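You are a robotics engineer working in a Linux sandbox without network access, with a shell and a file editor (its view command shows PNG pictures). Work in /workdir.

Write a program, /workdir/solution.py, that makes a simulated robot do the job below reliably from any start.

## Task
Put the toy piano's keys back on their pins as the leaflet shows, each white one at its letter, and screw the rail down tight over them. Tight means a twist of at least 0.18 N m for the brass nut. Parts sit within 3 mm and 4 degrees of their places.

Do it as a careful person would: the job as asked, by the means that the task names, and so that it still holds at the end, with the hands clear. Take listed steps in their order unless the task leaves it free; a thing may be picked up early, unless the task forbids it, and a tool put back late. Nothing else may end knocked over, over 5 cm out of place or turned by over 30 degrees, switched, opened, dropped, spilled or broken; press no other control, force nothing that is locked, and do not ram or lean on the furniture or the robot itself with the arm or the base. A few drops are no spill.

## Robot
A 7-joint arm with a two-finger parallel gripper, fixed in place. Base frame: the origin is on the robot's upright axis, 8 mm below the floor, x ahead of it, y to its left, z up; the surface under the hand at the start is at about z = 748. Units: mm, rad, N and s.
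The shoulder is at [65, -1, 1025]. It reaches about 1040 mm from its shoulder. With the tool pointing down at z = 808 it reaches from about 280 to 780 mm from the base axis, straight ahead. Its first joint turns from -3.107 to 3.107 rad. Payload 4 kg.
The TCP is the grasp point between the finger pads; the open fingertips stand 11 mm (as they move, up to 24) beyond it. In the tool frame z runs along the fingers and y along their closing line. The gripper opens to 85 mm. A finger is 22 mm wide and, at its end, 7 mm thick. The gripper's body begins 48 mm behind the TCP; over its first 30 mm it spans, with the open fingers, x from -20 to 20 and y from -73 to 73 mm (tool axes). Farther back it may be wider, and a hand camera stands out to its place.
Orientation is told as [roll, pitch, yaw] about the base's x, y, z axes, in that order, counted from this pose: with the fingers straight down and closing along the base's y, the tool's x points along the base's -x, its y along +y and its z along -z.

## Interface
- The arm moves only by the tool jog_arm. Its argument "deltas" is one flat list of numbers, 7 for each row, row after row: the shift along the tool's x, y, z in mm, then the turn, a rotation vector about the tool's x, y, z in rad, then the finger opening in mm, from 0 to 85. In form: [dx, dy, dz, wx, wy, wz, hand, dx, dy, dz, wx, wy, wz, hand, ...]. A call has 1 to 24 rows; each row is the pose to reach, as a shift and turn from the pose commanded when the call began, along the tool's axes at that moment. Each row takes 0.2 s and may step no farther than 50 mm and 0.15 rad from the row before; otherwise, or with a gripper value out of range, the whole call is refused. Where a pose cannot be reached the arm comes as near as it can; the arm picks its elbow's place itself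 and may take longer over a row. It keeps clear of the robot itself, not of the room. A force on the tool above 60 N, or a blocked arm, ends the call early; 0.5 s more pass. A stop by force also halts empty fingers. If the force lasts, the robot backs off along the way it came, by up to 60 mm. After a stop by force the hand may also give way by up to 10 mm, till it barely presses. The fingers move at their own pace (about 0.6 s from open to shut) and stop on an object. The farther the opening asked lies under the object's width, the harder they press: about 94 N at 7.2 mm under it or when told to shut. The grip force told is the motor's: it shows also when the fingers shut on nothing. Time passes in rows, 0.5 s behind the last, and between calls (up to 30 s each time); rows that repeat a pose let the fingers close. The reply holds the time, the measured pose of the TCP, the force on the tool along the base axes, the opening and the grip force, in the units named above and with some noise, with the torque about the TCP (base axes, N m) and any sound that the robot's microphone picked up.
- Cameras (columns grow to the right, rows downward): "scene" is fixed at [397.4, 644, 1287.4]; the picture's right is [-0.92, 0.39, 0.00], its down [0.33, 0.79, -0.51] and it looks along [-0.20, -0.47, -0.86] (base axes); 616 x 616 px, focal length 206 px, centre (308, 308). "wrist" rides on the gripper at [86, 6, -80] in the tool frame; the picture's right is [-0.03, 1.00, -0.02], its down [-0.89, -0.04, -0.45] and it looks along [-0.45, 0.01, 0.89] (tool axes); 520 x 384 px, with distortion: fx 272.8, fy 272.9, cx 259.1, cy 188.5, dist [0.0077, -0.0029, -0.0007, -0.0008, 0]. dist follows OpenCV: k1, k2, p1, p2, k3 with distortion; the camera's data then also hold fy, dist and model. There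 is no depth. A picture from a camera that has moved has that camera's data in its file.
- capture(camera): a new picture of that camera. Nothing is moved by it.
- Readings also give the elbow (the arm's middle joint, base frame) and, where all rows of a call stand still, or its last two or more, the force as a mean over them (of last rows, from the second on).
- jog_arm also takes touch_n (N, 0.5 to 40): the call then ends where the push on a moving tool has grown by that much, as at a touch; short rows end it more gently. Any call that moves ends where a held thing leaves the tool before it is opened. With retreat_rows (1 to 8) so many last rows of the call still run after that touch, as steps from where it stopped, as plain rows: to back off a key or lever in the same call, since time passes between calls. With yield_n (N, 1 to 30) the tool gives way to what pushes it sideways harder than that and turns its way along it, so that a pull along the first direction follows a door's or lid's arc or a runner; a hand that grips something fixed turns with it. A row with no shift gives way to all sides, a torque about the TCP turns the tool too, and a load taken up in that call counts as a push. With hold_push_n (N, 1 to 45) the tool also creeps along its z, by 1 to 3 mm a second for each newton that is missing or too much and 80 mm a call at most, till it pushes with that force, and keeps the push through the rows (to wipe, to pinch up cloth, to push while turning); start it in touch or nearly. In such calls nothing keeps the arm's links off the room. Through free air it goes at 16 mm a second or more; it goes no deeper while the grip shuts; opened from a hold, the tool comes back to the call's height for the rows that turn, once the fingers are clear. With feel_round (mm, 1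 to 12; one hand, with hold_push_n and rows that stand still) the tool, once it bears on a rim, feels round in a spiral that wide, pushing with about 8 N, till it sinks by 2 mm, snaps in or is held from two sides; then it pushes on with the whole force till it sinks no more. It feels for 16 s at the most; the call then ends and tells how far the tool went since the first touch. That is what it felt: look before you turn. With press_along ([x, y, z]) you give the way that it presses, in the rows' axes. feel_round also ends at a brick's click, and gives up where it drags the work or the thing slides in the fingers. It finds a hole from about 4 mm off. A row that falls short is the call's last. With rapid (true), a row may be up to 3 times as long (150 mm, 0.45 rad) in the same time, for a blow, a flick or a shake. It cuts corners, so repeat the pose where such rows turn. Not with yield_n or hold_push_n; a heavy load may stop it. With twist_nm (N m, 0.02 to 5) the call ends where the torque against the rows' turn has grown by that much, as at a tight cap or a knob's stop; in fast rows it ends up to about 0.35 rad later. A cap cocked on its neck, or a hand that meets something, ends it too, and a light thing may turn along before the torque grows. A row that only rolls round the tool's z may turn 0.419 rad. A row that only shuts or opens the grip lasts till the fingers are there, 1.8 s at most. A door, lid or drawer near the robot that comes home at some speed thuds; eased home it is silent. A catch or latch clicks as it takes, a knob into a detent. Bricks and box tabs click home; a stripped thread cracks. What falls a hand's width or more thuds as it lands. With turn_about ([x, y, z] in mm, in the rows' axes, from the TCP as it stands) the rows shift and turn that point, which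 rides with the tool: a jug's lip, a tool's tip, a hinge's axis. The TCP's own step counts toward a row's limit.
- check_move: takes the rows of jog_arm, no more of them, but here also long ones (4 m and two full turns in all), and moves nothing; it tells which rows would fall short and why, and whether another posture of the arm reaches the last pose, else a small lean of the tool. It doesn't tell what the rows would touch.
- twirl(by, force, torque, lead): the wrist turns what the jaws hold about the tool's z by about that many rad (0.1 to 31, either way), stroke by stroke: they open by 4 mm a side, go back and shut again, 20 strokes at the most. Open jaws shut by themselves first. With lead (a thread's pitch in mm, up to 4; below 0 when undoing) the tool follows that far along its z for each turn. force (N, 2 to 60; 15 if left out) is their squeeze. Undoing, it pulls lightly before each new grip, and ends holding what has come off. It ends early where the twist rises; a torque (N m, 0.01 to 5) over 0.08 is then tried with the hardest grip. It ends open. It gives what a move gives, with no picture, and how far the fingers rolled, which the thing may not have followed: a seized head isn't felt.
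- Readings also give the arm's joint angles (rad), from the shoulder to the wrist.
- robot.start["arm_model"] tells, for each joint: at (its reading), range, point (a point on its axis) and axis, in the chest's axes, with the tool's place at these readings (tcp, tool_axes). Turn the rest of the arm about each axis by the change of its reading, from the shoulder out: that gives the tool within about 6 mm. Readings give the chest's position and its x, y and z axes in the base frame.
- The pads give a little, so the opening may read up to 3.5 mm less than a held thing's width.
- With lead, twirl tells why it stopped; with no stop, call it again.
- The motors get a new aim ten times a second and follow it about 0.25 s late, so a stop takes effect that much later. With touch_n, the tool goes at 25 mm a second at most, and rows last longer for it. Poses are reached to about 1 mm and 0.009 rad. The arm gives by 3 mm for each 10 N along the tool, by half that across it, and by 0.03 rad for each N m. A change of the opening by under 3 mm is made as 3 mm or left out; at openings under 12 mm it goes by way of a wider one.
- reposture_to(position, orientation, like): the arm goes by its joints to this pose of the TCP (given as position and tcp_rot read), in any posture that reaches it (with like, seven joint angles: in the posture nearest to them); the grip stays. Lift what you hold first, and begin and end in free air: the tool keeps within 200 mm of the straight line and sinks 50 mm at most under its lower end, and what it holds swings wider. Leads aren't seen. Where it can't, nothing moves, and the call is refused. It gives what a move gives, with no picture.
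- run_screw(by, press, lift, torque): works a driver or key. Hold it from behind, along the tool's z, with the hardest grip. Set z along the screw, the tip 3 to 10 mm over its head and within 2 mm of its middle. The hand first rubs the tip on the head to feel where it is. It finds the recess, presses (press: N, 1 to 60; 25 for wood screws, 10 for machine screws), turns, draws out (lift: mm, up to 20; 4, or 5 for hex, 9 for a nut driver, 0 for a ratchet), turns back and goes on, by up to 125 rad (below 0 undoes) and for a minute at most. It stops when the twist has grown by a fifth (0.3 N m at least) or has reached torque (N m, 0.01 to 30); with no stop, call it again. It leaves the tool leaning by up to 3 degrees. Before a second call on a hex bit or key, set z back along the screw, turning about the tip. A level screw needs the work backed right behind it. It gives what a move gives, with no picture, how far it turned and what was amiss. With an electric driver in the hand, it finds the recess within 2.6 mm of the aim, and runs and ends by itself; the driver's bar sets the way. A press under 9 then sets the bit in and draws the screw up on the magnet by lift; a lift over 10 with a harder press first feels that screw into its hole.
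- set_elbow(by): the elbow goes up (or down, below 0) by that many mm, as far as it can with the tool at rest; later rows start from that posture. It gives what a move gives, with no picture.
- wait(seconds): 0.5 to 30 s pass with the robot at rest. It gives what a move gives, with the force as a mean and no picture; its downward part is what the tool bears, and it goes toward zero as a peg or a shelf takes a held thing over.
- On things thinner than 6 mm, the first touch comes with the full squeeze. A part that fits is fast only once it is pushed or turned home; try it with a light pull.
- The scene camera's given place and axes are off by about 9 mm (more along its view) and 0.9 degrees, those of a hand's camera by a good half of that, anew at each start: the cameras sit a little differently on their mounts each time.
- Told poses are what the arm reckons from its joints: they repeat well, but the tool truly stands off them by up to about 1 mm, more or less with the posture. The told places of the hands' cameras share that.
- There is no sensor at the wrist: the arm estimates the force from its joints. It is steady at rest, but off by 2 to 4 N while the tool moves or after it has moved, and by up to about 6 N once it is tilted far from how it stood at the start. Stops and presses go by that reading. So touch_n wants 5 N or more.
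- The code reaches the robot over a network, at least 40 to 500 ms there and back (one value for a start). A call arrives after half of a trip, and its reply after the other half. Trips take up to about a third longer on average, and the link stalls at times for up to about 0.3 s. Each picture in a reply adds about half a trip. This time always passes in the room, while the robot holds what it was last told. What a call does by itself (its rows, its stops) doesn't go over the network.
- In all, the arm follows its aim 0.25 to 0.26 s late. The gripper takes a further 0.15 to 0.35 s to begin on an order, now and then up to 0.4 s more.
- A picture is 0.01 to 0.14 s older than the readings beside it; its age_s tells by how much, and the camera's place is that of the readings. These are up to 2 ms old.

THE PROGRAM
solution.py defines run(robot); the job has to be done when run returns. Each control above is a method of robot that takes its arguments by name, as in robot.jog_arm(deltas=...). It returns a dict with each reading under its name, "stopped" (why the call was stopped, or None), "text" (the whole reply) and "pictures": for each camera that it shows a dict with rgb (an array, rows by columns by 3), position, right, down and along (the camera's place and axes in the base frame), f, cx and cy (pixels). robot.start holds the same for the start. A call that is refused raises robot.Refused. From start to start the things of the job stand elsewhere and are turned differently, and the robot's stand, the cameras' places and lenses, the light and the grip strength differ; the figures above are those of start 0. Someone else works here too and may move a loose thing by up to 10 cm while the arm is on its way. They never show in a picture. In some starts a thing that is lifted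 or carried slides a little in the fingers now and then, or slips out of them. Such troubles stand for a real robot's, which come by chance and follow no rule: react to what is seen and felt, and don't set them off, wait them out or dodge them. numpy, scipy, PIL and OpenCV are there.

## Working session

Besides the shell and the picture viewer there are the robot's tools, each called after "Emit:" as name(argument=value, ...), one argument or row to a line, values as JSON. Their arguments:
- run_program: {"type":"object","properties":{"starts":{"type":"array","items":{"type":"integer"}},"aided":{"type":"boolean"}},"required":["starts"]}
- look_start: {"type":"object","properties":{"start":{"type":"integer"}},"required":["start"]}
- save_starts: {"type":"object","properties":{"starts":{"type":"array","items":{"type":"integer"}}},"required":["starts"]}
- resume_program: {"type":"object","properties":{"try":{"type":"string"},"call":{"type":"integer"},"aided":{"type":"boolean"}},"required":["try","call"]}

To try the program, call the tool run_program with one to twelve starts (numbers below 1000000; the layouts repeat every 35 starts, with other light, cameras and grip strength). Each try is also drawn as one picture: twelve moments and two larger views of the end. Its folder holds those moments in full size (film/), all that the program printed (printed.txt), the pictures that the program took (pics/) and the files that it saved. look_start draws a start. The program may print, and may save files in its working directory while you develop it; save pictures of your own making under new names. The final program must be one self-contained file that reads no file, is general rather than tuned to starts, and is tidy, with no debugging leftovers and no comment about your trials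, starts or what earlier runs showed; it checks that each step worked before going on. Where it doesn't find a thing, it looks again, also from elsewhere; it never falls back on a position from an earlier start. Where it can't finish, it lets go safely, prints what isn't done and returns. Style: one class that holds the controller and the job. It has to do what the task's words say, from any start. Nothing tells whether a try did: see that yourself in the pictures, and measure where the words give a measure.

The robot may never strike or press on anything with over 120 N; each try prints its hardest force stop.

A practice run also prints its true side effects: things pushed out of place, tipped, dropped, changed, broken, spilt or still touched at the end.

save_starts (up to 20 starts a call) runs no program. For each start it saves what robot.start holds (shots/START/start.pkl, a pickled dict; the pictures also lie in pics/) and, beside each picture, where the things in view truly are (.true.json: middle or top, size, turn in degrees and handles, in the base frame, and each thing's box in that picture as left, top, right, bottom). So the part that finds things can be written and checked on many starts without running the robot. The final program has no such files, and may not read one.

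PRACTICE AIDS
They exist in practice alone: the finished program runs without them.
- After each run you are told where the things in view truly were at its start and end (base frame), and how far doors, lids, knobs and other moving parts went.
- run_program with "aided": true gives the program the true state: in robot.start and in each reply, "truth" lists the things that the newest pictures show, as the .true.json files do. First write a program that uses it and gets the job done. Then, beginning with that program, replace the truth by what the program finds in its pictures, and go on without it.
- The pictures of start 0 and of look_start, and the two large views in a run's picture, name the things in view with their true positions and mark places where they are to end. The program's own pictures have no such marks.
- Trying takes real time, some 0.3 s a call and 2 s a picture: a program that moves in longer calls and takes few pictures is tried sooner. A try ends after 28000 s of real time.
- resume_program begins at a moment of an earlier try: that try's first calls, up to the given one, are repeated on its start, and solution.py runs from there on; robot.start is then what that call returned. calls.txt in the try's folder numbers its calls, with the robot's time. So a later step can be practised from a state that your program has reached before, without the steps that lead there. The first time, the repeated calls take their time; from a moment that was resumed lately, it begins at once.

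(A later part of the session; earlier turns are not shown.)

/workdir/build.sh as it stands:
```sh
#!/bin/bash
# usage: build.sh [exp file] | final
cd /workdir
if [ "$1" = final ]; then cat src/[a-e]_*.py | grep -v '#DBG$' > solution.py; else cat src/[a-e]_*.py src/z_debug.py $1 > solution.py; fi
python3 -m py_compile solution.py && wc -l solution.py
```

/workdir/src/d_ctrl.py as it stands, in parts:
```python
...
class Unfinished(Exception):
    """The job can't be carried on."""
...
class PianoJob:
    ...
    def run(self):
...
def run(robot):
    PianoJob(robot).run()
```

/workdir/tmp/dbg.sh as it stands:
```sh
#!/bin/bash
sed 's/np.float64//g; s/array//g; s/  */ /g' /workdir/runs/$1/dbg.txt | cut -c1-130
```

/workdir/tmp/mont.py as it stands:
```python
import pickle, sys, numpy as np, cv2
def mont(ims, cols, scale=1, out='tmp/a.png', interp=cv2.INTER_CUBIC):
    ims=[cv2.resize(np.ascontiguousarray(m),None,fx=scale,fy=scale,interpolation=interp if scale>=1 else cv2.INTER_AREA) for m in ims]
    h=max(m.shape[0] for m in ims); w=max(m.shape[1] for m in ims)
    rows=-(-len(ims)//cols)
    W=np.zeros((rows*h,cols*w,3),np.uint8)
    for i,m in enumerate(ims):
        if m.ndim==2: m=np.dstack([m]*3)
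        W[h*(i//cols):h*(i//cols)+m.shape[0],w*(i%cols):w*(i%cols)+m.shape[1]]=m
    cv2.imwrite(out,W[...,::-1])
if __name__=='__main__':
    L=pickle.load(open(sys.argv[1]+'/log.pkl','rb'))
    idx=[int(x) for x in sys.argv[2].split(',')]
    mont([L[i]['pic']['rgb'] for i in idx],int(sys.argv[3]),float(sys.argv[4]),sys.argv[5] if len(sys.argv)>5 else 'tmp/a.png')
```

```bash
cd /workdir && tmp/dbg.sh 015_start1 | grep -v -e '^ held' -e '^ case' | head -90; cat tmp/rep.sh; cat tmp/lib.py
```

```text
calib 6 0.95 0.981 [388.18 396.87 770.46] [ 4.5 -5.54 -10.06] [-11.07 12.52 -2.01]
board [ 0. -52. -18.8 0. 0. 90. ] [169.73 349.73 0. ] [('A', 0.97), ('B', 0.92), ('C', 0.94), ('D', 0.97), ('E', 0.98), ('F', 0.94
C pick 0.95 [308.7 16.9 -18.6] flat cost 0.3 free 3.7 [ 0. -36. 35.] t 51.9
 down 8.8 8.5 [-2.2, 1.9, -0.9]
 seated [0.3 0.1 1.8 0.8 0.5 0.2] 0.92
 felt [-0.4 -0.4]
D pick 0.95 [219.1 39.3 -18.6] flat cost 0.0 free 12.2 [ -0. -36. 35.] t 96.9
 down 1.2 1.5 [-1.3, 0.6, 0.8]
 seated [-0. 0.2 -0.7 -0.1 -0. 0.1] 0.87
E pick 0.98 [255.3 -35.1 -18.6] flat cost 0.3 free 12.2 [ 0. -36. 35.] t 124.4
key E: the fingers didn't close on it
E pick 0.94 [ 304.5 -100.8 -18.6] flat cost 0.3 free 12.1 [ 0. -36. 35.] t 137.2
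 down 1.1 1.5 [-0.8, 0.8, -0.2]
 seated [-0.2 0. 0.5 0.3 0.3 0.2] 0.89
F pick 0.91 [-252.9 -20. -18.7] flat cost 0.3 free 12.0 [ 0. -36. 35.] t 170.1
 down 8.6 8.5 [-0.4, 1.4, 2.4]
 seated [ 0.1 0.1 -0.7 -0.2 0.1 -0.1] 0.91
G pick 0.91 [-210.9 3.4 -18.6] flat cost 0.3 free 12.1 [ 0. -36. 35.] t 200.2
 down 1.0 1.5 [-3.2, 0.8, -1.5]
 seated [0.2 0.1 0.4 0.4 0.2 0.1] 0.85
 felt [-0.3 -0.2]
A pick 0.95 [175.4 45.3 -18.6] flat cost 0.0 free 7.5 [ 0. -36. 35.] t 238.6
 down 2.1 1.5 [0.7, 0.6, 1.4]
 seated [-0.3 0.1 0.4 0.2 0.5 0.3] 0.88
B pick 0.91 [-337.1 -14.2 -18.7] flat cost 0.3 free 12.0 [ -0. -36. 35.] t 265.8
 down 1.5 1.5 [0.5, 0.9, 0.6]
 seated [-0.2 0.2 0.1 0.1 0.3 0.3] 0.92
high C pick 0.95 [-165.6 51.4 -18.5] flat cost 0.0 free 6.7 [ 0. -36. 35.] t 293.6
 down 9.1 8.5 [-0.7, 0.2, 0.6]
 seated [-0.2 -0.1 -0.1 0. -0.1 0.1] 0.93
black pick 0.84 [-172.6 -105. -18.8] flat cost 0.1 free 6.0 [ 0. -28. 35.] t 316.2
 down 9.6 9.5 [0.2, 2.5, -1.1]
 seated [-0.1 -0.1 0.2 -0.3 0.2 -0.3] 0.82
 felt [-0.2 -0.3]
black pick 0.84 [-232. -159.4 -18.8] flat cost 0.2 free 11.9 [ 0. -28. 35.] t 355.8
 down 8.1 8.5 [0.5, 2.6, 0.9]
 seated [-0.1 0.3 6.1 0.3 -0.5 -0.5] 0.71
 felt [-0.2 -0.3]
black pick 0.89 [ 208.9 -165. -18.8] flat cost 0.3 free 11.9 [ 0. -28. 35.] t 397.4
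 down 7.4 7.5 [-0.3, 0.9, 1.3]
 seated [ 0.1 0.2 -1.4 0.8 0.6 -0.3] 0.66
 felt [-0.3 -0.4]
black pick 0.9 [ 156.8 -134.3 -18.8] flat cost 0.0 free 11.9 [ -0. -28. 35.] t 433.5
 down 8.4 8.5 [-0.4, 0.4, -0.6]
 seated [-0.2 0.2 -1.2 1.1 0.8 0.2] 0.7
 felt [-0.3 -0.3]
black pick 0.85 [-294.5 -150.8 -18.8] flat cost 0.3 free 11.9 [ 0. -28. 35.] t 471.2
 down 7.9 7.5 [0.4, -0.5, 1.5]
 seated [-0.2 0.3 4.4 0.7 -0.1 -0.5] 0.74
 felt [-0.3 -0.4]
rail pick 0.93 [ -9.2 -197.2 -18.5] flat cost 0.1 free 9.9 [ 0. 20. 33.] t 508.7
 down 0.5 0.5 [-1.1, -0.9, 1.8]
 seated [ 0.2 -0. 0.7 0.2 -0.5 0.1] 0.84
 felt [0.7 0.8]
nut pick 0.92 [373.4 83.6 -27.9] flat cost 0.6 free 5.3 [-0. 0. 28.] t 553.5
 down 5.5 6.5 [-2.2, -2.2, -2.9]
 seated [ 0.3 0. 5.7 0.5 0.8 -0. ] 0.9
nut pick 0.83 [398.3 -62.6 -27.8] flat cost 0.0 free 5.9 [ 0. 0. 28.] t 580.5
treble nut: it slipped out of the fingers
nut pick 0.89 [397.7 -63.5 -27.9] flat cost 0.1 free 5.9 [ 0. -0. 28.] t 596.0
 down 5.8 6.5 [-1.4, -0.7, -0.2]
 seated [ 0.1 -0.1 6. -0. 0.3 0. ] 0.88
#!/bin/bash
# rep.sh run from to
sed -n "$2,$3p" /workdir/runs/$1/replies.txt | sed -E "s/ (joint angles|elbow|wrist_torque|mean force|joints allow a turn about the tool's z of)=\[[^]]*\]//g; s/jog_arm //; s/\/move\/follow//; s/stopped=None //; s/'deltas': //; s/; the commanded pose now lies on the row's line, as far along as the tool got//; s/position=//; s/tcp_rot=//; s/grasp_force/gf/; s/, /,/g; s/\/snap\/picture//" | cut -c1-${4:-230}
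import sys,pickle,time,json,glob,os; sys.path.insert(0,'/workdir/tmp')
from mont import mont
for _f in sorted(glob.glob('/workdir/src/[a-e]_*.py')): exec(compile(open(_f).read(),_f,'exec'))
np.set_printoptions(precision=2, suppress=True, linewidth=200)
def draw(v,shape,pose,size,sc=1,im=None,col=(0,255,0)):
    if im is None: im=cv2.resize(v.image.astype(np.uint8),None,fx=sc,fy=sc,interpolation=cv2.INTER_CUBIC)
    f=find_edges(v,shape,pose,size,2)
    if f:
        for p in project(v,carry(pose,f.points*size)): cv2.circle(im,tuple(np.round(((p+.5)*sc-.5)*16).astype(int)),10,col,-1,cv2.LINE_AA,4)
    return im
def load(run):
    L=pickle.load(open(f'/workdir/runs/{run}/log.pkl','rb')); V=[]
    st=L[-1]['state']
    for l in L:
        p=dict(l['pic']); p['rgb']=cv2.imdecode(p['png'],1)
        v=make_view(p); v.l=l
        if l['cam']=='wrist':
            v.pose=v.told@st['mount']; v.tool=v.told@inverse(st['bracket']); v.blinds=[(v.tool,grown(hand_boxes(l['opening']),1.5))]
        V.append(v)
    return V,SimpleNamespace(**st)
def recal(V,st):
    vs=V[2:8]
    poses=[fit_pose([v],case_shape(),st.case,st.size,(3,3,3,.02,.02,.02),(3,2,1.5))[0] for v in vs]
    st.case,st.size,st.mount,sh=calibrate(vs,poses,st.size,st.mount)
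    for v in V:
        if v.l['cam']=='wrist': v.pose=v.told@st.mount
    return sh
PN=('white piano key', 'black piano key', 'stop rail', 'brass nut')
def tpose(t,size):
    off={'w':36,'bl':13.5}.get(t['name'][:1] if t['name'][0]=='w' else t['name'][:2],0)*size
    return frame((*t['centre'][:2],t['foot_top_z'][0]),np.radians(t['yaw']+90*(t['name']=='stop rail'))*Z)@frame((0,off,0))
def dboxes(v,pose,boxes,sc,im=None,col=(255,255,0)):
    if im is None: im=cv2.resize(v.image.astype(np.uint8),None,fx=sc,fy=sc,interpolation=cv2.INTER_CUBIC)
    for b in boxes:
        C=np.array([[b[i,0],b[j,1],b[k,2]] for i in (0,1) for j in (0,1) for k in (0,1)])
        for a in range(8):
            for d in (1,2,4):
                if not a&d:
                    P=carry(pose,np.linspace(C[a],C[a|d],12)); ok=carry(inverse(v.pose),P)[:,2]>15
                    if ok.sum()>1: cv2.polylines(im,[np.round(((project(v,P[ok])+.5)*sc-.5)*16).astype(np.int32)],False,col,1,cv2.LINE_AA,4)
    return im
def show(p): return np.r_[p[:3, 3], np.degrees(turn_of(p))].round(1)
def mkjob(st):
    j=PianoJob.__new__(PianoJob); j.board=None; j.__dict__.update(vars(st)); j.shoulder=np.array([60,0,1025.]); j.piano=CASE; j.parts=[]; j.held=None; j.hints=[]; j.snags=[]; j.view=None; j.todo=list(SEATS); j.opening=85; return j
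def crop(v,pt,half,sc,im=None):
    if im is None: im=cv2.resize(v.image.astype(np.uint8),None,fx=sc,fy=sc,interpolation=cv2.INTER_CUBIC)
    p=np.clip(((project(v,pt)+.5)*sc).astype(int),0,np.array(im.shape[1::-1])); im=cv2.copyMakeBorder(im,600,600,600,600,0)
    return im[p[1]-half[1]+600:p[1]+half[1]+600,p[0]-half[0]+600:p[0]+half[0]+600].copy()
def label(im,t): cv2.putText(im,str(t),(3,14),0,.5,(0,0,0),3); cv2.putText(im,str(t),(3,14),0,.5,(255,255,0),1); return im
```

```bash
cd /workdir && tmp/dbg.sh 015_start3 | grep -v -e '^ held' -e '^ case' | head -50
```

```text
calib 6 0.96 0.994 [472.34 401.98 759.67] [1.18 4.93 2.87] [ 2.44 -4.05 -4.34]
board [ -0. -52. -19.1 0. 0. 0. ] [345.92 165.92 0. ] [('A', 0.96), ('B', 0.99), ('C', 0.94), ('D', 0.93), ('E', 0.97), ('F', 0.95
C pick 0.99 [-333.9 65.1 -18.9] flat cost 0.2 free 12.0 [ 0. -37. 36.] t 55.2
 down 8.3 8.5 [-0.1, -0.2, -0.5]
 seated [-0.4 0.2 -0.8 -0.3 -0.5 0.6] 0.94
D pick 0.97 [-215.5 59. -18.8] flat cost 0.0 free 8.3 [ 0. -37. 36.] t 76.5
 down 1.5 1.5 [-0.2, 0.1, -0.3]
 seated [-0.2 -0.2 -0.4 -0.3 0.5 0.2] 0.95
E pick 0.98 [152.5 -15. -18.9] flat cost 3.3 free 3.6 [ 0. 20. 36.] t 103.0
key E: it slipped out of the fingers
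E pick 0.98 [160.3 -17.4 -18.8] flat cost 0.9 free 3.0 [ 0. -20. 36.] t 127.7
 down 0.2 0.5 [1.1, 1.9, -0.4]
 seated [-0.2 -0. -0.8 -0.5 -0. 0.3] 0.92
F pick 0.96 [282.3 71.5 -18.8] flat cost 0.0 free 4.4 [ 0. -37. 36.] t 156.3
 down 6.3 6.5 [0.0, 0.0, 0.9]
 seated [ 0.6 -0.1 -1.2 -0.5 0.8 -0.5] 0.89
G pick 0.98 [-153.8 50.4 -18.9] flat cost 0.3 free 5.4 [ 0. -47. 36.] t 179.6
 down 2.5 2.5 [0.8, 0.6, 0.6]
 seated [ 0.1 0. 0.1 0. -0.1 0.2] 0.91
A pick 0.97 [206.7 -0.2 -18.9] flat cost 0.3 free 12.1 [ 0. -37. 36.] t 206.0
 down 0.1 0.5 [1.5, 0.6, -1.2]
 seated [ 0.1 -0.1 -0.2 -0.1 0. -0.1] 0.92
B pick 0.95 [351.1 106.2 -18.9] flat cost 0.0 free 12.2 [ 0. -37. 36.] t 235.8
 down 1.3 1.5 [1.7, 0.5, -0.4]
 seated [-0. 0.1 -0.4 -0.1 0. 0.1] 0.96
high C pick 0.97 [-256.7 5.5 -18.8] flat cost 0.3 free 13.0 [ 0. -37. 35.] t 263.1
key high C: the fingers didn't close on it
key high C: it is no longer where it was
high C pick 0.97 [-194.1 4.6 -18.8] flat cost 0.3 free 13.0 [ -0. -37. 35.] t 290.8
 down 9.8 9.5 [1.4, 1.2, -0.5]
 seated [-0. -0.1 -1.4 -0.6 0.1 0.1] 0.95
black pick 0.92 [-281.3 -131.9 -19.1] flat cost 0.1 free 12.0 [ 0. -29. 36.] t 318.6
 down 8.2 8.5 [2.6, 0.9, 0.5]
 seated [-0.4 -0. -0.8 0.2 -0.3 0.2] 0.85
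black pick 0.92 [ 230.1 -143.9 -19.1] flat cost 0.0 free 12.0 [ -0. -29. 36.] t 341.1
 down 7.8 8.5 [0.3, 0.0, -0.2]
 seated [-0. -0. -1.6 0. 0.8 0.3] 0.85
 felt [-0.5 -0.4]
black pick 0.85 [ 167.6 -111.7 -19.1] flat cost 0.0 free 11.8 [ -0. -29. 36.] t 375.7
 down 8.3 8.5 [2.2, -1.1, -0.2]
 seated [ 0.2 -0.5 -1.7 -1.5 0.3 -0.5] 0.78
 felt [-0.5 -0.5]
black pick 0.94 [-227. -113.7 -19.1] flat cost 1.4 free 2.5 [ 0. -29. 36.] t 412.2
 down 7.3 7.5 [-0.5, -0.8, 0.4]
 seated [-0.1 0. -1.2 -0.1 0.1 -0. ] 0.86
black pick 0.94 [-193.4 -123.6 -19.1] flat cost 0.0 free 12.0 [ 0. -29. 36.] t 433.6
 down 7.6 7.5 [1.0, 0.1, -0.1]
 seated [ 0.1 0. -1.5 0.3 -0.4 -0.1] 0.84
 felt [-0.4 -0.5]
rail pick 0.99 [ 3.4 -167.1 -18.8] flat cost 0.1 free 6.8 [ 0. 20. 33.] t 468.9
```

```bash
cd /workdir && cat > src/exp8.py <<'E'
def experiment(job):
    n = [0]; old = job.snap
    def snap():
        n[0] += 1
        if n[0] > 240: raise Unfinished('too many pictures')
        return old()
    job.snap = snap
    job.run()
E
./build.sh src/exp8.py
```

```text
1578 solution.py
```

Emit:
run_program(
  starts=[32,16,9],
  aided=true,
)

```text
start 32: the program ran to its end; ended at 1325 s after 537 calls; force stops 0; side effects: none; picture: runs/016_start32/film.png
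truly, at the start (base frame, mm): white piano key middle [83.0, 743.0, 766.0], turned -4.0 degrees; black piano key middle [102.0, 531.0, 771.0], turned -42.0 degrees; white piano key middle [138.0, 680.0, 766.0], turned -14.0 degrees; black piano key middle [90.0, 558.0, 771.0], turned 137.0 degrees; white piano key middle [458.0, 444.0, 766.0], turned -30.0 degrees; white piano key middle [191.0, 666.0, 766.0], turned -31.0 degrees; black piano key middle [50.0, 598.0, 771.0], turned 171.0 degrees; white piano key middle [237.0, 646.0, 766.0], turned 136.0 degrees; black piano key middle [360.0, 295.0, 771.0], turned 130.0 degrees; white piano key middle [688.0, 364.0, 757.0], turned -107.0 degrees; black piano key middle [407.0, 292.0, 771.0], turned -59.0 degrees; white piano key middle [504.0, 389.0, 766.0], turned -33.0 degrees; white piano key middle [542.0, 363.0, 766.0], turned 139.0 degrees; stop rail middle [216.0, 369.0, 766.0], turned 150.0 degrees; brass nut middle [524.0, 246.0, 764.0], turned -30.0 degrees; brass nut middle [420.0, 169.0, 764.0], turned 27.0 degrees
truly, at the end (base frame, mm): white piano key middle [248.0, 546.0, 783.0], turned -39.0 degrees; black piano key middle [339.0, 500.0, 788.0], turned -39.0 degrees; white piano key middle [265.0, 532.0, 783.0], turned -39.0 degrees; black piano key middle [359.0, 484.0, 788.0], turned -38.0 degrees; white piano key middle [283.0, 518.0, 783.0], turned -39.0 degrees; white piano key middle [300.0, 505.0, 783.0], turned -39.0 degrees; black piano key middle [269.0, 557.0, 788.0], turned -40.0 degrees; white piano key middle [317.0, 491.0, 783.0], turned -39.0 degrees; black piano key middle [319.0, 516.0, 788.0], turned -40.0 degrees; white piano key middle [334.0, 476.0, 783.0], turned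 -39.0 degrees; black piano key middle [289.0, 541.0, 788.0], turned -39.0 degrees; white piano key middle [352.0, 462.0, 783.0], turned -39.0 degrees; white piano key middle [368.0, 448.0, 783.0], turned -39.0 degrees; stop rail middle [345.0, 543.0, 801.0], turned 141.0 degrees; brass nut middle [424.0, 478.0, 816.0], turned 131.0 degrees; brass nut middle [267.0, 606.0, 816.0], turned -152.0 degrees
key G: the fingers didn't close on it
key G: it is no longer where it was
key A: it has to be taken another way
treble nut: it has slid in the fingers
real 2200 cpu 271 pics 153

start 16: the program ran to its end; ended at 1352 s after 588 calls; force stops 0; side effects: none; picture: runs/016_start16/film.png
truly, at the start (base frame, mm): white piano key middle [700.0, 171.0, 756.0], turned 131.0 degrees; black piano key middle [272.0, 403.0, 761.0], turned -37.0 degrees; white piano key middle [285.0, 601.0, 756.0], turned -51.0 degrees; black piano key middle [250.0, 438.0, 761.0], turned -46.0 degrees; white piano key middle [660.0, 222.0, 756.0], turned 132.0 degrees; white piano key middle [360.0, 553.0, 756.0], turned -47.0 degrees; black piano key middle [222.0, 465.0, 761.0], turned -48.0 degrees; white piano key middle [316.0, 575.0, 756.0], turned 124.0 degrees; black piano key middle [503.0, 174.0, 761.0], turned -64.0 degrees; white piano key middle [772.0, 123.0, 754.0], turned -159.0 degrees; black piano key middle [529.0, 93.0, 761.0], turned 143.0 degrees; white piano key middle [409.0, 495.0, 756.0], turned -46.0 degrees; white piano key middle [608.0, 255.0, 756.0], turned 133.0 degrees; stop rail middle [358.0, 263.0, 756.0], turned -55.0 degrees; brass nut middle [568.0, 23.0, 754.0], turned -165.0 degrees; brass nut middle [487.0, 7.0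, 748.0], turned 138.0 degrees
truly, at the end (base frame, mm): white piano key middle [411.0, 401.0, 773.0], turned -49.0 degrees; black piano key middle [453.0, 388.0, 779.0], turned -49.0 degrees; white piano key middle [426.0, 383.0, 773.0], turned -49.0 degrees; black piano key middle [434.0, 409.0, 779.0], turned -49.0 degrees; white piano key middle [442.0, 366.0, 773.0], turned -49.0 degrees; white piano key middle [457.0, 349.0, 773.0], turned -49.0 degrees; black piano key middle [479.0, 357.0, 779.0], turned -49.0 degrees; white piano key middle [472.0, 332.0, 773.0], turned -49.0 degrees; black piano key middle [515.0, 317.0, 779.0], turned -49.0 degrees; white piano key middle [487.0, 313.0, 773.0], turned -49.0 degrees; black piano key middle [497.0, 337.0, 779.0], turned -50.0 degrees; white piano key middle [502.0, 296.0, 773.0], turned -49.0 degrees; white piano key middle [518.0, 279.0, 773.0], turned -49.0 degrees; stop rail middle [511.0, 380.0, 792.0], turned -49.0 degrees; brass nut middle [441.0, 460.0, 808.0], turned 148.0 degrees; brass nut middle [580.0, 301.0, 808.0], turned -50.0 degrees
key G: it slipped out of the fingers
treble nut: it slipped out of the fingers
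treble nut: it has shifted under the fingers
treble nut: it is no longer where it was
treble nut: the fingers didn't close on it
treble nut: the fingers didn't close on it
treble nut: the fingers didn't close on it
treble nut: the fingers didn't close on it
treble nut: it has to be taken another way
treble nut: it has shifted under the fingers
treble nut: it has to be taken another way
treble nut: it has to be taken another way
real 2005 cpu 126 pics 145

start 9: the program ran to its end; ended at 856 s after 446 calls; force stops 0; side effects: none; picture: runs/016_start9/film.png
truly, at the start (base frame, mm): white piano key middle [553.0, 355.0, 759.0], turned -51.0 degrees; black piano key middle [236.0, 490.0, 764.0], turned -31.0 degrees; white piano key middle [598.0, 297.0, 759.0], turned 125.0 degrees; black piano key middle [204.0, 524.0, 764.0], turned -32.0 degrees; white piano key middle [328.0, 584.0, 759.0], turned -48.0 degrees; white piano key middle [249.0, 648.0, 759.0], turned 148.0 degrees; black piano key middle [129.0, 580.0, 764.0], turned -157.0 degrees; white piano key middle [302.0, 631.0, 759.0], turned 134.0 degrees; black piano key middle [442.0, 253.0, 764.0], turned -40.0 degrees; white piano key middle [726.0, 245.0, 757.0], turned -35.0 degrees; black piano key middle [513.0, 189.0, 764.0], turned 91.0 degrees; white piano key middle [654.0, 285.0, 759.0], turned -55.0 degrees; white piano key middle [215.0, 707.0, 759.0], turned -41.0 degrees; stop rail middle [320.0, 316.0, 759.0], turned 150.0 degrees; brass nut middle [517.0, 84.0, 757.0], turned -114.0 degrees; brass nut middle [345.0, 237.0, 757.0], turned -74.0 degrees
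truly, at the end (base frame, mm): white piano key middle [354.0, 492.0, 776.0], turned -46.0 degrees; black piano key middle [173.0, 521.0, 756.0], turned 42.0 degrees; white piano key middle [370.0, 475.0, 776.0], turned -46.0 degrees; black piano key middle [377.0, 501.0, 782.0], turned -47.0 degrees; white piano key middle [386.0, 460.0, 776.0], turned -46.0 degrees; white piano key middle [401.0, 443.0, 776.0], turned -46.0 degrees; black piano key middle [396.0, 481.0, 782.0], turned -46.0 degrees; white piano key middle [418.0, 426.0, 776.0], turned -47.0 degrees; black piano key middle [442.0, 434.0, 782.0], turned -46.0 degrees; white piano key middle [433.0, 410.0, 776.0], turned -46.0 degrees; black piano key middle [424.0, 452.0, 782.0], turned -48.0 degrees; white piano key middle [449.0, 393.0, 776.0], turned -46.0 degrees; white piano key middle [465.0, 377.0, 776.0], turned -46.0 degrees; stop rail middle [320.0, 316.0, 759.0], turned 150.0 degrees; brass nut middle [517.0, 85.0, 757.0], turned -114.0 degrees; brass nut middle [345.0, 237.0, 757.0], turned -74.0 degrees
key D: it slipped out of the fingers
key A: it has to be taken another way
key D#: it slipped out of the fingers
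key A#: the fingers didn't close on it
key A#: the fingers didn't get round it
key A#: the fingers didn't close on it
key A#: the fingers didn't get round it
key A#: the fingers didn't get round it
key A#: it has to be taken another way
key A#: the fingers didn't close on it
key A#: the fingers didn't get round it
key A#: the fingers didn't get round it
key A#: the fingers didn't close on it
key A#: the fingers didn't get round it
key A#: the fingers didn't get round it
key A#: the fingers didn't get round it
key A#: the fingers didn't close on it
key A#: the fingers didn't get round it
key A#: the fingers didn't get round it
Stopped: the key A# can't be put in. Not done: key A#, rail, bass nut, treble nut.
real 1101 cpu 53 pics 96
```

```bash
cd /workdir; tmp/dbg.sh 016_start9 | grep -v -e '^ held' -e '^ case' -e '^ down' -e '^ seated' -e '^ felt' | tail -n +3
```

```text
C pick 0.96 [155.9 47.9 -18.5] flat cost 1.5 free 3.8 [ 5. -74. 35.] t 59.7
D pick 0.96 [224.7 -29.1 -18.5] flat cost 0.3 free 8.7 [ -0. -36. 35.] t 91.3
key D: it slipped out of the fingers
D pick 0.98 [229.3 -30.4 -18.4] flat cost 0.3 free 5.9 [ 0. -36. 35.] t 117.7
E pick 0.98 [-158.4 44.8 -18.4] flat cost 0.0 free 4.7 [ -0. -36. 35.] t 148.5
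F pick 0.98 [-252.1 -34.5 -18.5] flat cost 0.3 free 11.9 [ 0. -36. 35.] t 180.6
G pick 0.98 [-214. -10.2 -18.4] flat cost 0.3 free 12.0 [ -0. -36. 35.] t 220.4
examine A [725. 245. 757.] 0.92 ('A', (0.95), ([726., 245., 758.]), ([-0.34, 0.06, 0.94]))
A pick 0.95 [348.3 95.1 -17.3] [-0.34 0.06 0.94] cost 1.4 free 11.2 [ -2. -39. 35.] t 269.3
key A: it has to be taken another way
lay aside 1.9 [196.7 -47. -18.6] lean [ 0. 27.]
A pick 0.97 [194.6 -38.3 -18.4] flat cost 0.0 free 12.0 [ -0. -36. 35.] t 309.8
B pick 0.97 [286.7 69.8 -18.4] flat cost 0.0 free 9.8 [ 0. -36. 35.] t 336.3
high C pick 0.98 [-334.3 49. -18.4] flat cost 0.4 free 11.9 [ 0. -37. 35.] t 370.9
black pick 0.89 [-210.7 -107.4 -18.6] flat cost 0.0 free 11.8 [ 0. -28. 35.] t 399.5
black pick 0.86 [-163.4 -108.4 -18.6] flat cost 0.0 free 11.7 [ -0. -28. 35.] t 440.7
key D#: it slipped out of the fingers
examine black [222. 498. 758.] 0.92 ('black', (0.88), ([221., 498., 756.]), ([ 1. , -0. , 0.01]))
black pick 0.89 [-287.4 -140.4 -18.6] flat cost 0.3 free 11.7 [ 0. -28. 35.] t 484.5
black pick 0.89 [ 240.2 -141.3 -18.6] flat cost 0.3 free 11.8 [ 0. -28. 35.] t 535.9
black pick 0.88 [ 151.4 -125.2 -18.6] flat cost 1.0 free 7.7 [ 0. -51. 35.] t 581.3
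examine black [221. 498. 756.] 0.88 ('black', (0.89), ([221., 498., 757.]), ([ 1. , -0. , 0.02]))
black pick 0.89 [-167.3 -109.4 -11.9] [ 1. -0. 0.02] cost 0.2 free 4.2 [ 17. -34. 38.] t 638.4
key A#: the fingers didn't close on it
black pick 0.89 [-167.3 -109.4 -11.9] [ 1. -0. 0.02] cost 6.0 free 8.3 [ 24. -28. 14.] t 656.5
key A#: the fingers didn't get round it
black pick 0.89 [-167.3 -109.4 -11.9] [ 1. -0. 0.02] cost 6.2 free 4.2 [ 17. -34. 38.] t 667.2
key A#: the fingers didn't close on it
black pick 0.89 [-167.3 -109.4 -11.9] [ 1. -0. 0.02] cost 6.5 free 8.4 [ 24. -43. 14.] t 681.8
key A#: the fingers didn't get round it
black pick 0.89 [-167.3 -109.4 -11.9] [ 1. -0. 0.02] cost 9.0 free 8.4 [ 24. -60. 14.] t 692.5
key A#: the fingers didn't get round it
black pick 0.89 [-167.3 -109.4 -11.9] [ 1. -0. 0.02] cost 12.0 free 8.3 [ 24. -28. 14.] t 700.8
key A#: it has to be taken another way
lay aside 0.7 [-214.2 -129.6 -14.2] lean [47. 43.]
examine black [170. 526. 759.] 0.9 ('black', (0.85), ([170., 526., 757.]), ([ 1. , -0. , 0.01]))
black pick 0.85 [-217.6 -130.9 -12. ] [ 1. -0. 0.01] cost 1.2 free 2.6 [ 17. -35. 38.] t 748.5
key A#: the fingers didn't close on it
black pick 0.85 [-217.6 -130.9 -12. ] [ 1. -0. 0.01] cost 6.1 free 8.3 [ 24. -28. 14.] t 766.4
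key A#: the fingers didn't get round it
black pick 0.85 [-217.6 -130.9 -12. ] [ 1. -0. 0.01] cost 6.6 free 8.4 [ 24. -43. 14.] t 777.2
key A#: the fingers didn't get round it
black pick 0.85 [-217.6 -130.9 -12. ] [ 1. -0. 0.01] cost 7.2 free 2.6 [ 17. -35. 38.] t 782.8
key A#: the fingers didn't close on it
black pick 0.85 [-217.6 -130.9 -12. ] [ 1. -0. 0.01] cost 9.1 free 8.5 [ 24. -60. 14.] t 797.2
key A#: the fingers didn't get round it
black pick 0.85 [-217.6 -130.9 -12. ] [ 1. -0. 0.01] cost 12.1 free 8.3 [ 24. -28. 14.] t 808.0
key A#: the fingers didn't get round it
black pick 0.85 [-217.6 -130.9 -12. ] [ 1. -0. 0.01] cost 12.6 free 8.4 [ 24. -43. 14.] t 816.0
key A#: the fingers didn't get round it
black pick 0.85 [-217.6 -130.9 -12. ] [ 1. -0. 0.01] cost 13.2 free 2.6 [ 17. -35. 38.] t 821.4
key A#: the fingers didn't close on it
black pick 0.85 [-217.6 -130.9 -12. ] [ 1. -0. 0.01] cost 15.1 free 8.5 [ 24. -60. 14.] t 836.0
key A#: the fingers didn't get round it
black pick 0.85 [-217.6 -130.9 -12. ] [ 1. -0. 0.01] cost 18.1 free 8.3 [ 24. -28. 14.] t 848.0
key A#: the fingers didn't get round it
Stopped: the key A# can't be put in. Not done: key A#, rail, bass nut, treble nut.
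```

```bash
cd /workdir && tmp/dbg.sh 016_start16 | grep -v -e '^ case' | awk '/rail pick/{f=1} f'
```

```text
rail pick 0.95 [ -10.9 -165.8 -18.9] flat cost 0.1 free 7.4 [ 0. 20. 33.] t 492.8
 held [-0.1 -0.1 -0.1 -0.2 0.5 -0.2] 0.79
 held [-0.8 -0.5 4.6 -4.6 0.1 -0.6] 0.74
 held [ 0.3 -0.2 -1.5 -0.3 -0.2 0.2] 0.82
 down 0.8 0.5 [-1.7, -2.2, 2.0]
 seated [ 0.4 -0.1 -0.8 -1.1 0.9 -0.1] 0.85
nut pick 0.88 [ 307.2 -166.2 -19. ] flat cost 0.0 free 6.0 [ 0. 0. 28.] t 517.6
 held [-0.7 -0. -0.2 -0. -0.3 -0. ] 0.94
 held [-0. -0. -0.1 0. -0.2 0. ] 0.97
 held [-0.1 0. -0.1 0. -0.1 0. ] 0.98
 down 5.7 6.5 [-0.9, -3.2, -1.6]
 seated [-0.1 0.1 6.3 1.3 -0.1 -0. ] 0.96
 seated [ 0. 0.1 7.2 1.5 0.1 -0. ] 0.91
 twirl None 15.708 [ 0.2 -0.3 33.5]
 twirl None 15.533 [ 1.2 -0.2 30.5]
 twirl the twist at the wrist rose to the torque asked for 7.418 [ 1.1 -0.2 30. ]
 felt [0.5]
examine nut [487. 8. 748.] 0.97 ('nut', (0.92), ([487., 7., 748.]), ([0.14, 0.73, 0.67]))
nut pick 0.92 [ 266.2 -231. -21.7] [0.14 0.73 0.67] cost 0.6 free 4.9 [ 1. 5. 29.] t 818.8
treble nut: it slipped out of the fingers
nut pick 0.67 [213.6 -92.9 -19. ] flat cost 0.0 free 6.0 [ 0. 0. 28.] t 838.8
 held [ 0.1 0.2 -0. -0. 0. -0. ] 0.54
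treble nut: it has shifted under the fingers
treble nut: it is no longer where it was
examine nut [558. 140. 747.] 0.73 ('nut', (0.82), ([559., 141., 754.]), ([ 0.01, 0.01, -1. ]))
nut pick 0.82 [213.3 -94.3 -2.9] [ 0.01 0.01 -1. ] cost 2.0 free 4.1 [ 7. -13. -13.] t 875.0
treble nut: the fingers didn't close on it
nut pick 0.82 [213.3 -94.3 -2.9] [ 0.01 0.01 -1. ] cost 2.3 free 4.1 [ 14. -4. -13.] t 892.9
treble nut: the fingers didn't close on it
nut pick 0.82 [213.3 -94.3 -2.9] [ 0.01 0.01 -1. ] cost 2.8 free 4.4 [ 13. 7. -13.] t 907.1
treble nut: the fingers didn't close on it
nut pick 0.82 [213.3 -94.3 -2.9] [ 0.01 0.01 -1. ] cost 2.9 free 4.6 [ 4. 14. -13.] t 921.0
unwind [1.098, 1.82, 2.306, 2.396, -1.894, 2.044, 3.075] [(0.313215768621111), 0.6, 0, 1.5, 0, 1.0, (2.6224873329754725)]
treble nut: the fingers didn't close on it
nut pick 0.82 [213.3 -94.3 -2.9] [ 0.01 0.01 -1. ] cost 3.4 free 6.3 [ 0. 0. -13.] t 952.8
treble nut: it has to be taken another way
lay aside 1.1 [224. -12.5 0.3] lean [124. 56.]
nut pick 0.69 [231.8 7.8 -19. ] flat cost 0.0 free 6.0 [ 0. 0. 28.] t 981.7
 held [-0.9 -0.3 0. 0. -0. -0. ] 0.45
treble nut: it has shifted under the fingers
examine nut [646. 193. 748.] 0.76 ('nut', (0.8), ([647., 194., 754.]), ([-0.01, 0. , -1. ]))
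nut pick 0.8 [231.1 6.7 -3.2] [-0.01 0. -1. ] cost 2.2 free 4.0 [ 7. 13. -13.] t 1015.6
treble nut: it has to be taken another way
lay aside 0.5 [266.8 17.2 -6.3] lean [85. 57.]
examine nut [683. 317. 749.] 0.95 ('nut', (0.55), ([634., 356., 769.]), ([-0.01, 1. , 0.08]))
examine nut [687. 177. 759.] 0.93 ('nut', (0.77), ([688., 177., 758.]), ([0.02, 1. , 0.01]))
nut pick 0.77 [266.9 20.1 -6.4] [0.02 1. 0.01] cost 4.2 free 8.3 [-0. 20. 11.] t 1099.3
treble nut: it has to be taken another way
lay aside 0.6 [283.9 35.9 -15.7] lean [25. 57.]
nut pick 0.91 [284.2 36.5 -19. ] flat cost 0.0 free 6.0 [ 0. 0. 28.] t 1128.9
 held [-0.7 -0.2 -0.2 0.1 -0.3 -0. ] 0.93
 held [-0.6 -0.2 -0.7 0.1 -0.2 -0. ] 0.97
 held [ 0.1 -0. -0. 0.1 -0.1 -0. ] 0.98
 down 5.1 6.5 [-3.3, -1.4, -4.5]
 seated [-0.1 -0. 5. 0.7 -0.3 0. ] 0.98
 seated [-0.1 0. 5.9 1.2 -0.3 0. ] 0.95
 twirl None 15.882 [ 0.5 -0.5 32.8]
 twirl None 12.566 [ 0.3 -1. 30.8]
 twirl the twist at the wrist rose to the torque asked for 10.559 [ 0.4 -0.9 28.8]
 felt [0.6]
```

```bash
cd /workdir && grep -n "clock=63[0-9]\." runs/016_start9/replies.txt | cut -c1-20 | head -3; n=$(grep -n "clock=638.4" runs/016_start9/replies.txt | cut -d: -f1); tmp/rep.sh 016_start9 $n $((n+45)) 260 | sed 's/install\///; s/experiment\///; s/run\///'; ls runs/016_start9 runs/016_start9/film
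```

```text
339:339 jog_arm look
340:340 jog_arm look
342:342 jog_arm look
342 look/look_from/travel {(17,[-11.52,20.52,1.16,0.21,0.0,1.89,0.0])} -> clock=638.4 [219.4,512.1,869.7] [0.005,-0.113,-1.883] force=[-0.6,0.4,0.5] opening=0.0 gf=47.6
343 PIC 91 look/look_from/snap
344 pick/travel {(17,[-20.28,-75.44,19.39,-0.57,0.64,1.66,66.51])} -> clock=646.2 [140.7,513.8,852.7] [0.005,0.765,2.69] force=[1.8,0.2,-0.5] opening=66.7 gf=0.0
345 pick/travel {(2,[-14.66,-0.21,15.27,-0.0,0.0,0.0,66.51])} -> clock=647.5 [140.9,514.1,831.9] [0.007,0.764,2.691] force=[0.3,0.0,1.6] opening=66.7 gf=0.0
346 pick {(4,[-0.05,0.01,50.11,0.0,0.0,0.0,66.51])} -> clock=649.3 [172.2,498.3,796.0] [0.007,0.764,2.689] force=[-0.9,1.5,0.3] opening=66.7 gf=0.1
347 pick/feel {(7,[-0.24,-0.14,30.02,0.0,0.0,0.0,66.51]),'touch_n': 10.0} -> clock=651.7 [191.1,489.4,774.2] [0.009,0.766,2.691] force=[0.4,0.5,0.4] opening=66.7 gf=0.0
348 pick/grip {(2,[0.0,0.0,0.0,0.0,0.0,0.0,44.01])} -> clock=653.4 [191.3,489.2,774.1] [0.007,0.764,2.691] force=[0.9,-0.1,1.0] opening=43.9 gf=0.1
349 pick/grip {(2,[0.0,0.0,0.0,0.0,0.0,0.0,66.51])} -> clock=655.2 [191.2,489.3,774.2] [0.007,0.764,2.691] force=[0.6,0.1,1.1] opening=66.7 gf=0.0
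350 pick {(2,[-0.69,0.21,-80.24,0.0,0.0,0.0,66.51])} -> clock=656.5 [140.0,514.7,831.8] [0.0,0.772,2.686] force=[0.3,-0.1,2.0] opening=66.7 gf=0.0
351 pick/travel {(1,[11.32,0.03,-11.68,0.0,0.0,0.0,66.51])} -> clock=657.8 [139.3,514.4,847.4] [0.002,0.772,2.688] force=[0.3,1.1,-0.4] opening=66.7 gf=0.0
352 pick/travel {(16,[67.95,-5.65,48.19,0.62,-0.62,-1.48,44.17])} -> clock=661.9 [216.4,483.5,860.5] [-0.012,0.005,-2.026] force=[0.0,3.1,-0.6] opening=44.9 gf=0.0
353 pick {(4,[-0.25,-0.16,50.03,0.0,-0.0,0.0,44.17])} -> clock=663.7 [215.4,483.3,809.9] [-0.016,-0.003,-2.028] force=[-1.6,2.7,1.7] opening=44.9 gf=0.0
354 pick/feel {(6,[0.22,-0.1,29.73,0.0,0.0,-0.0,44.17]),'touch_n': 10.0} -> clock=665.8 [214.9,483.8,783.1] [-0.021,-0.002,-2.028] force=[-0.8,1.1,5.2] opening=44.9 gf=1.0
355 pick {(2,[-0.01,-0.07,-78.67,-0.0,0.0,-0.0,44.17])} -> clock=667.2 [216.1,482.2,859.8] [-0.024,0.0,-2.028] force=[-0.6,1.5,0.6] opening=44.9 gf=0.1
356 pick/travel {(16,[-5.12,-81.22,10.41,-0.62,0.61,1.48,66.51])} -> clock=671.4 [140.5,514.6,850.6] [0.005,0.77,2.693] force=[1.0,-1.2,0.6] opening=66.7 gf=0.0
357 pick/travel {(2,[-13.31,0.11,14.17,-0.0,-0.0,0.0,66.51])} -> clock=672.8 [140.9,513.6,830.6] [0.007,0.77,2.695] force=[0.5,1.0,2.3] opening=66.7 gf=0.0
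358 pick {(4,[0.18,-0.14,49.57,-0.0,-0.0,0.0,66.51])} -> clock=674.6 [172.0,498.6,795.1] [0.005,0.768,2.686] force=[1.2,0.6,2.1] opening=66.7 gf=0.0
359 pick/feel {(6,[0.12,-0.05,29.81,0.0,-0.0,-0.0,66.51]),'touch_n': 10.0} -> clock=676.7 [190.5,489.2,773.7] [0.007,0.77,2.686] force=[-0.5,2.0,0.7] opening=66.7 gf=0.0
360 pick/grip {(2,[0.0,0.0,0.0,0.0,0.0,0.0,44.01])} -> clock=678.5 [191.1,490.0,774.0] [0.002,0.761,2.682] force=[0.5,0.8,0.8] opening=43.9 gf=0.0
361 pick/grip {(2,[0.0,0.0,0.0,0.0,0.0,0.0,66.51])} -> clock=680.2 [191.1,490.0,774.0] [0.002,0.761,2.682] force=[0.4,0.9,0.7] opening=66.7 gf=0.2
362 pick {(2,[-0.42,0.69,-80.1,0.0,0.0,-0.0,66.51])} -> clock=681.8 [140.0,513.9,831.7] [0.005,0.766,2.693] force=[-0.2,0.0,1.2] opening=66.7 gf=0.0
363 pick/travel {(1,[11.37,0.06,-11.81,0.0,0.0,0.0,66.51])} -> clock=682.9 [140.2,513.1,847.4] [0.007,0.766,2.695] force=[1.4,-0.8,0.5] opening=66.7 gf=0.0
364 pick/travel {(16,[67.56,8.61,47.36,0.62,-0.61,-1.48,44.17])} -> clock=687.1 [209.9,470.7,861.1] [-0.016,0.007,-2.026] force=[-1.4,-0.5,0.7] opening=44.9 gf=0.0
365 pick {(4,[-0.41,0.05,50.31,0.0,-0.0,0.0,44.17])} -> clock=688.8 [209.1,470.0,810.2] [-0.019,-0.002,-2.028] force=[-0.8,1.1,0.5] opening=44.9 gf=0.1
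366 pick/feel {(6,[0.28,-0.15,29.86,-0.0,0.0,-0.0,44.17]),'touch_n': 10.0} -> clock=691.0 [209.1,471.0,784.0] [-0.016,0.0,-2.028] force=[-0.3,0.0,7.5] opening=44.9 gf=0.8
367 pick {(2,[-0.39,-0.17,-76.48,0.0,-0.0,-0.0,44.17])} -> clock=692.5 [209.7,470.4,857.7] [-0.019,0.0,-2.028] force=[-0.5,1.2,0.7] opening=44.9 gf=0.1
368 pick/travel {(2,[-17.54,0.11,-1.45,-0.0,-0.0,-0.0,44.17])} -> clock=693.9 [202.6,454.5,858.6] [-0.019,0.0,-2.028] force=[0.1,-1.2,-1.2] opening=44.9 gf=0.0
369 pick {(4,[-0.1,-0.19,49.04,-0.0,-0.0,-0.0,44.17])} -> clock=695.6 [201.0,454.5,809.5] [-0.019,-0.002,-2.028] force=[-1.2,0.9,1.4] opening=44.9 gf=0.0
370 pick/feel {(6,[0.28,0.07,29.48,-0.0,0.0,-0.0,44.17]),'touch_n': 10.0} -> stopped=stopped in row 6: the force on the tool changed by as much as was asked clock=698.3 [201.0,455.1,784.1] [-0.012,0.0,-2.028] force=[-0.8,0.7,4.0] opening=44.9 gf=0.0 st
371 pick/feel {(1,[-0.03,-0.11,3.55,0.01,-0.0,-0.0,44.17]),'touch_n': 10.0} -> clock=699.4 [200.7,455.2,784.2] [-0.019,-0.002,-2.023] force=[-0.8,-2.6,10.8] opening=45.3 gf=0.9
372 pick {(2,[-0.15,0.19,-76.35,-0.0,0.0,0.0,44.17])} -> clock=700.8 [202.3,453.8,856.3] [-0.026,0.003,-2.023] force=[-0.1,0.5,-1.0] opening=44.9 gf=0.1
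373 pick/travel {(2,[32.63,-0.4,-4.02,-0.01,-0.0,0.0,44.17])} -> clock=702.2 [216.2,483.0,860.2] [-0.019,-0.004,-2.03] force=[-1.2,1.7,0.9] opening=44.9 gf=0.1
374 pick {(4,[0.24,-0.01,49.89,-0.0,0.0,-0.0,44.17])} -> clock=704.0 [216.0,484.2,810.7] [-0.019,-0.002,-2.03] force=[-0.8,1.0,2.3] opening=44.9 gf=0.1
375 pick/feel {(7,[-0.33,-0.11,30.13,-0.0,0.0,-0.0,44.17]),'touch_n': 10.0} -> clock=706.3 [214.7,483.5,780.4] [-0.019,-0.004,-2.03] force=[-1.3,-0.4,0.5] opening=44.9 gf=0.0
376 pick/grip {(2,[0.0,0.0,0.0,0.0,0.0,0.0,21.67])} -> clock=708.7 [215.2,484.0,780.8] [-0.016,0.007,-2.03] force=[-0.3,0.4,0.3] opening=28.3 gf=37.9
377 pick {(2,[0.09,-0.61,-34.99,0.0,0.0,0.0,21.67])} -> clock=710.0 [214.7,483.9,816.3] [-0.016,0.007,-2.03] force=[0.3,0.8,0.2] opening=28.3 gf=37.9
378 lay_aside/travel {(1,[0.2,-0.7,-42.17,0.0,0.0,0.0,21.67])} -> clock=711.9 [215.1,483.6,858.3] [-0.016,0.007,-2.03] force=[1.0,1.6,1.4] opening=28.3 gf=37.6
379 lay_aside/travel {(9,[-3.26,-41.25,-0.69,0.73,0.13,0.33,21.67])} -> clock=714.6 [176.9,499.2,859.2] [-0.752,-0.006,-2.37] force=[1.3,1.3,-1.4] opening=28.3 gf=37.8
380 lay_aside/travel {(3,[-0.02,32.76,35.17,-0.0,0.0,0.0,21.67])} -> clock=716.2 [176.3,499.4,810.6] [-0.749,-0.002,-2.377] force=[1.5,0.5,-2.4] opening=28.3 gf=37.5
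381 lay_aside/feel {(6,[0.02,20.35,21.55,0.0,0.0,-0.0,21.67]),'touch_n': 10.0} -> clock=718.4 [176.0,499.0,782.3] [-0.75,0.002,-2.376] force=[-0.4,2.0,1.3] opening=28.3 gf=37.8
382 lay_aside/release/grip {(2,[0.0,0.0,0.0,0.0,0.0,0.0,34.3])} -> clock=720.1 [176.6,498.5,781.6] [-0.754,-0.002,-2.374] force=[1.1,2.0,1.8] opening=34.5 gf=0.1
383 lay_aside/release {(4,[0.0,0.0,-55.0,0.0,0.0,0.0,34.3])} -> clock=721.9 [202.8,471.9,822.2] [-0.754,-0.004,-2.374] force=[-1.7,2.6,-1.9] opening=34.5 gf=0.0
384 look/look_from/travel {(1,[-0.09,-27.05,-28.85,0.0,0.0,0.0,34.3])} -> clock=723.0 [202.8,471.8,861.5] [-0.752,-0.001,-2.375] force=[1.1,-0.2,-1.0] opening=34.5 gf=0.1
385 look/look_from/travel {(9,[-28.86,-111.29,-29.84,-0.74,0.37,-0.15,34.3])} -> clock=725.9 [139.5,495.9,958.9] [0.0,0.387,-2.376] force=[1.5,-1.2,1.3] opening=34.5 gf=0.0
386 PIC 92 look/look_from/snap
387 look/look_from/travel {(13,[15.63,10.27,99.21,-0.18,-0.43,1.3,34.3])} -> clock=734.4 [184.5,524.8,873.2] [-0.002,-0.112,2.606] force=[-0.2,1.6,0.4] opening=34.5 gf=0.0
runs/016_start9:
calls.txt
dbg.txt
film
film.png
log.pkl
pics
printed.txt
replies.txt
solution.py

runs/016_start9/film:
00_0s.png
01_37s.png
02_67s.png
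03_108s.png
04_161s.png
05_201s.png
06_284s.png
07_355s.png
08_495s.png
09_680s.png
10_756s.png
11_856s.png
```

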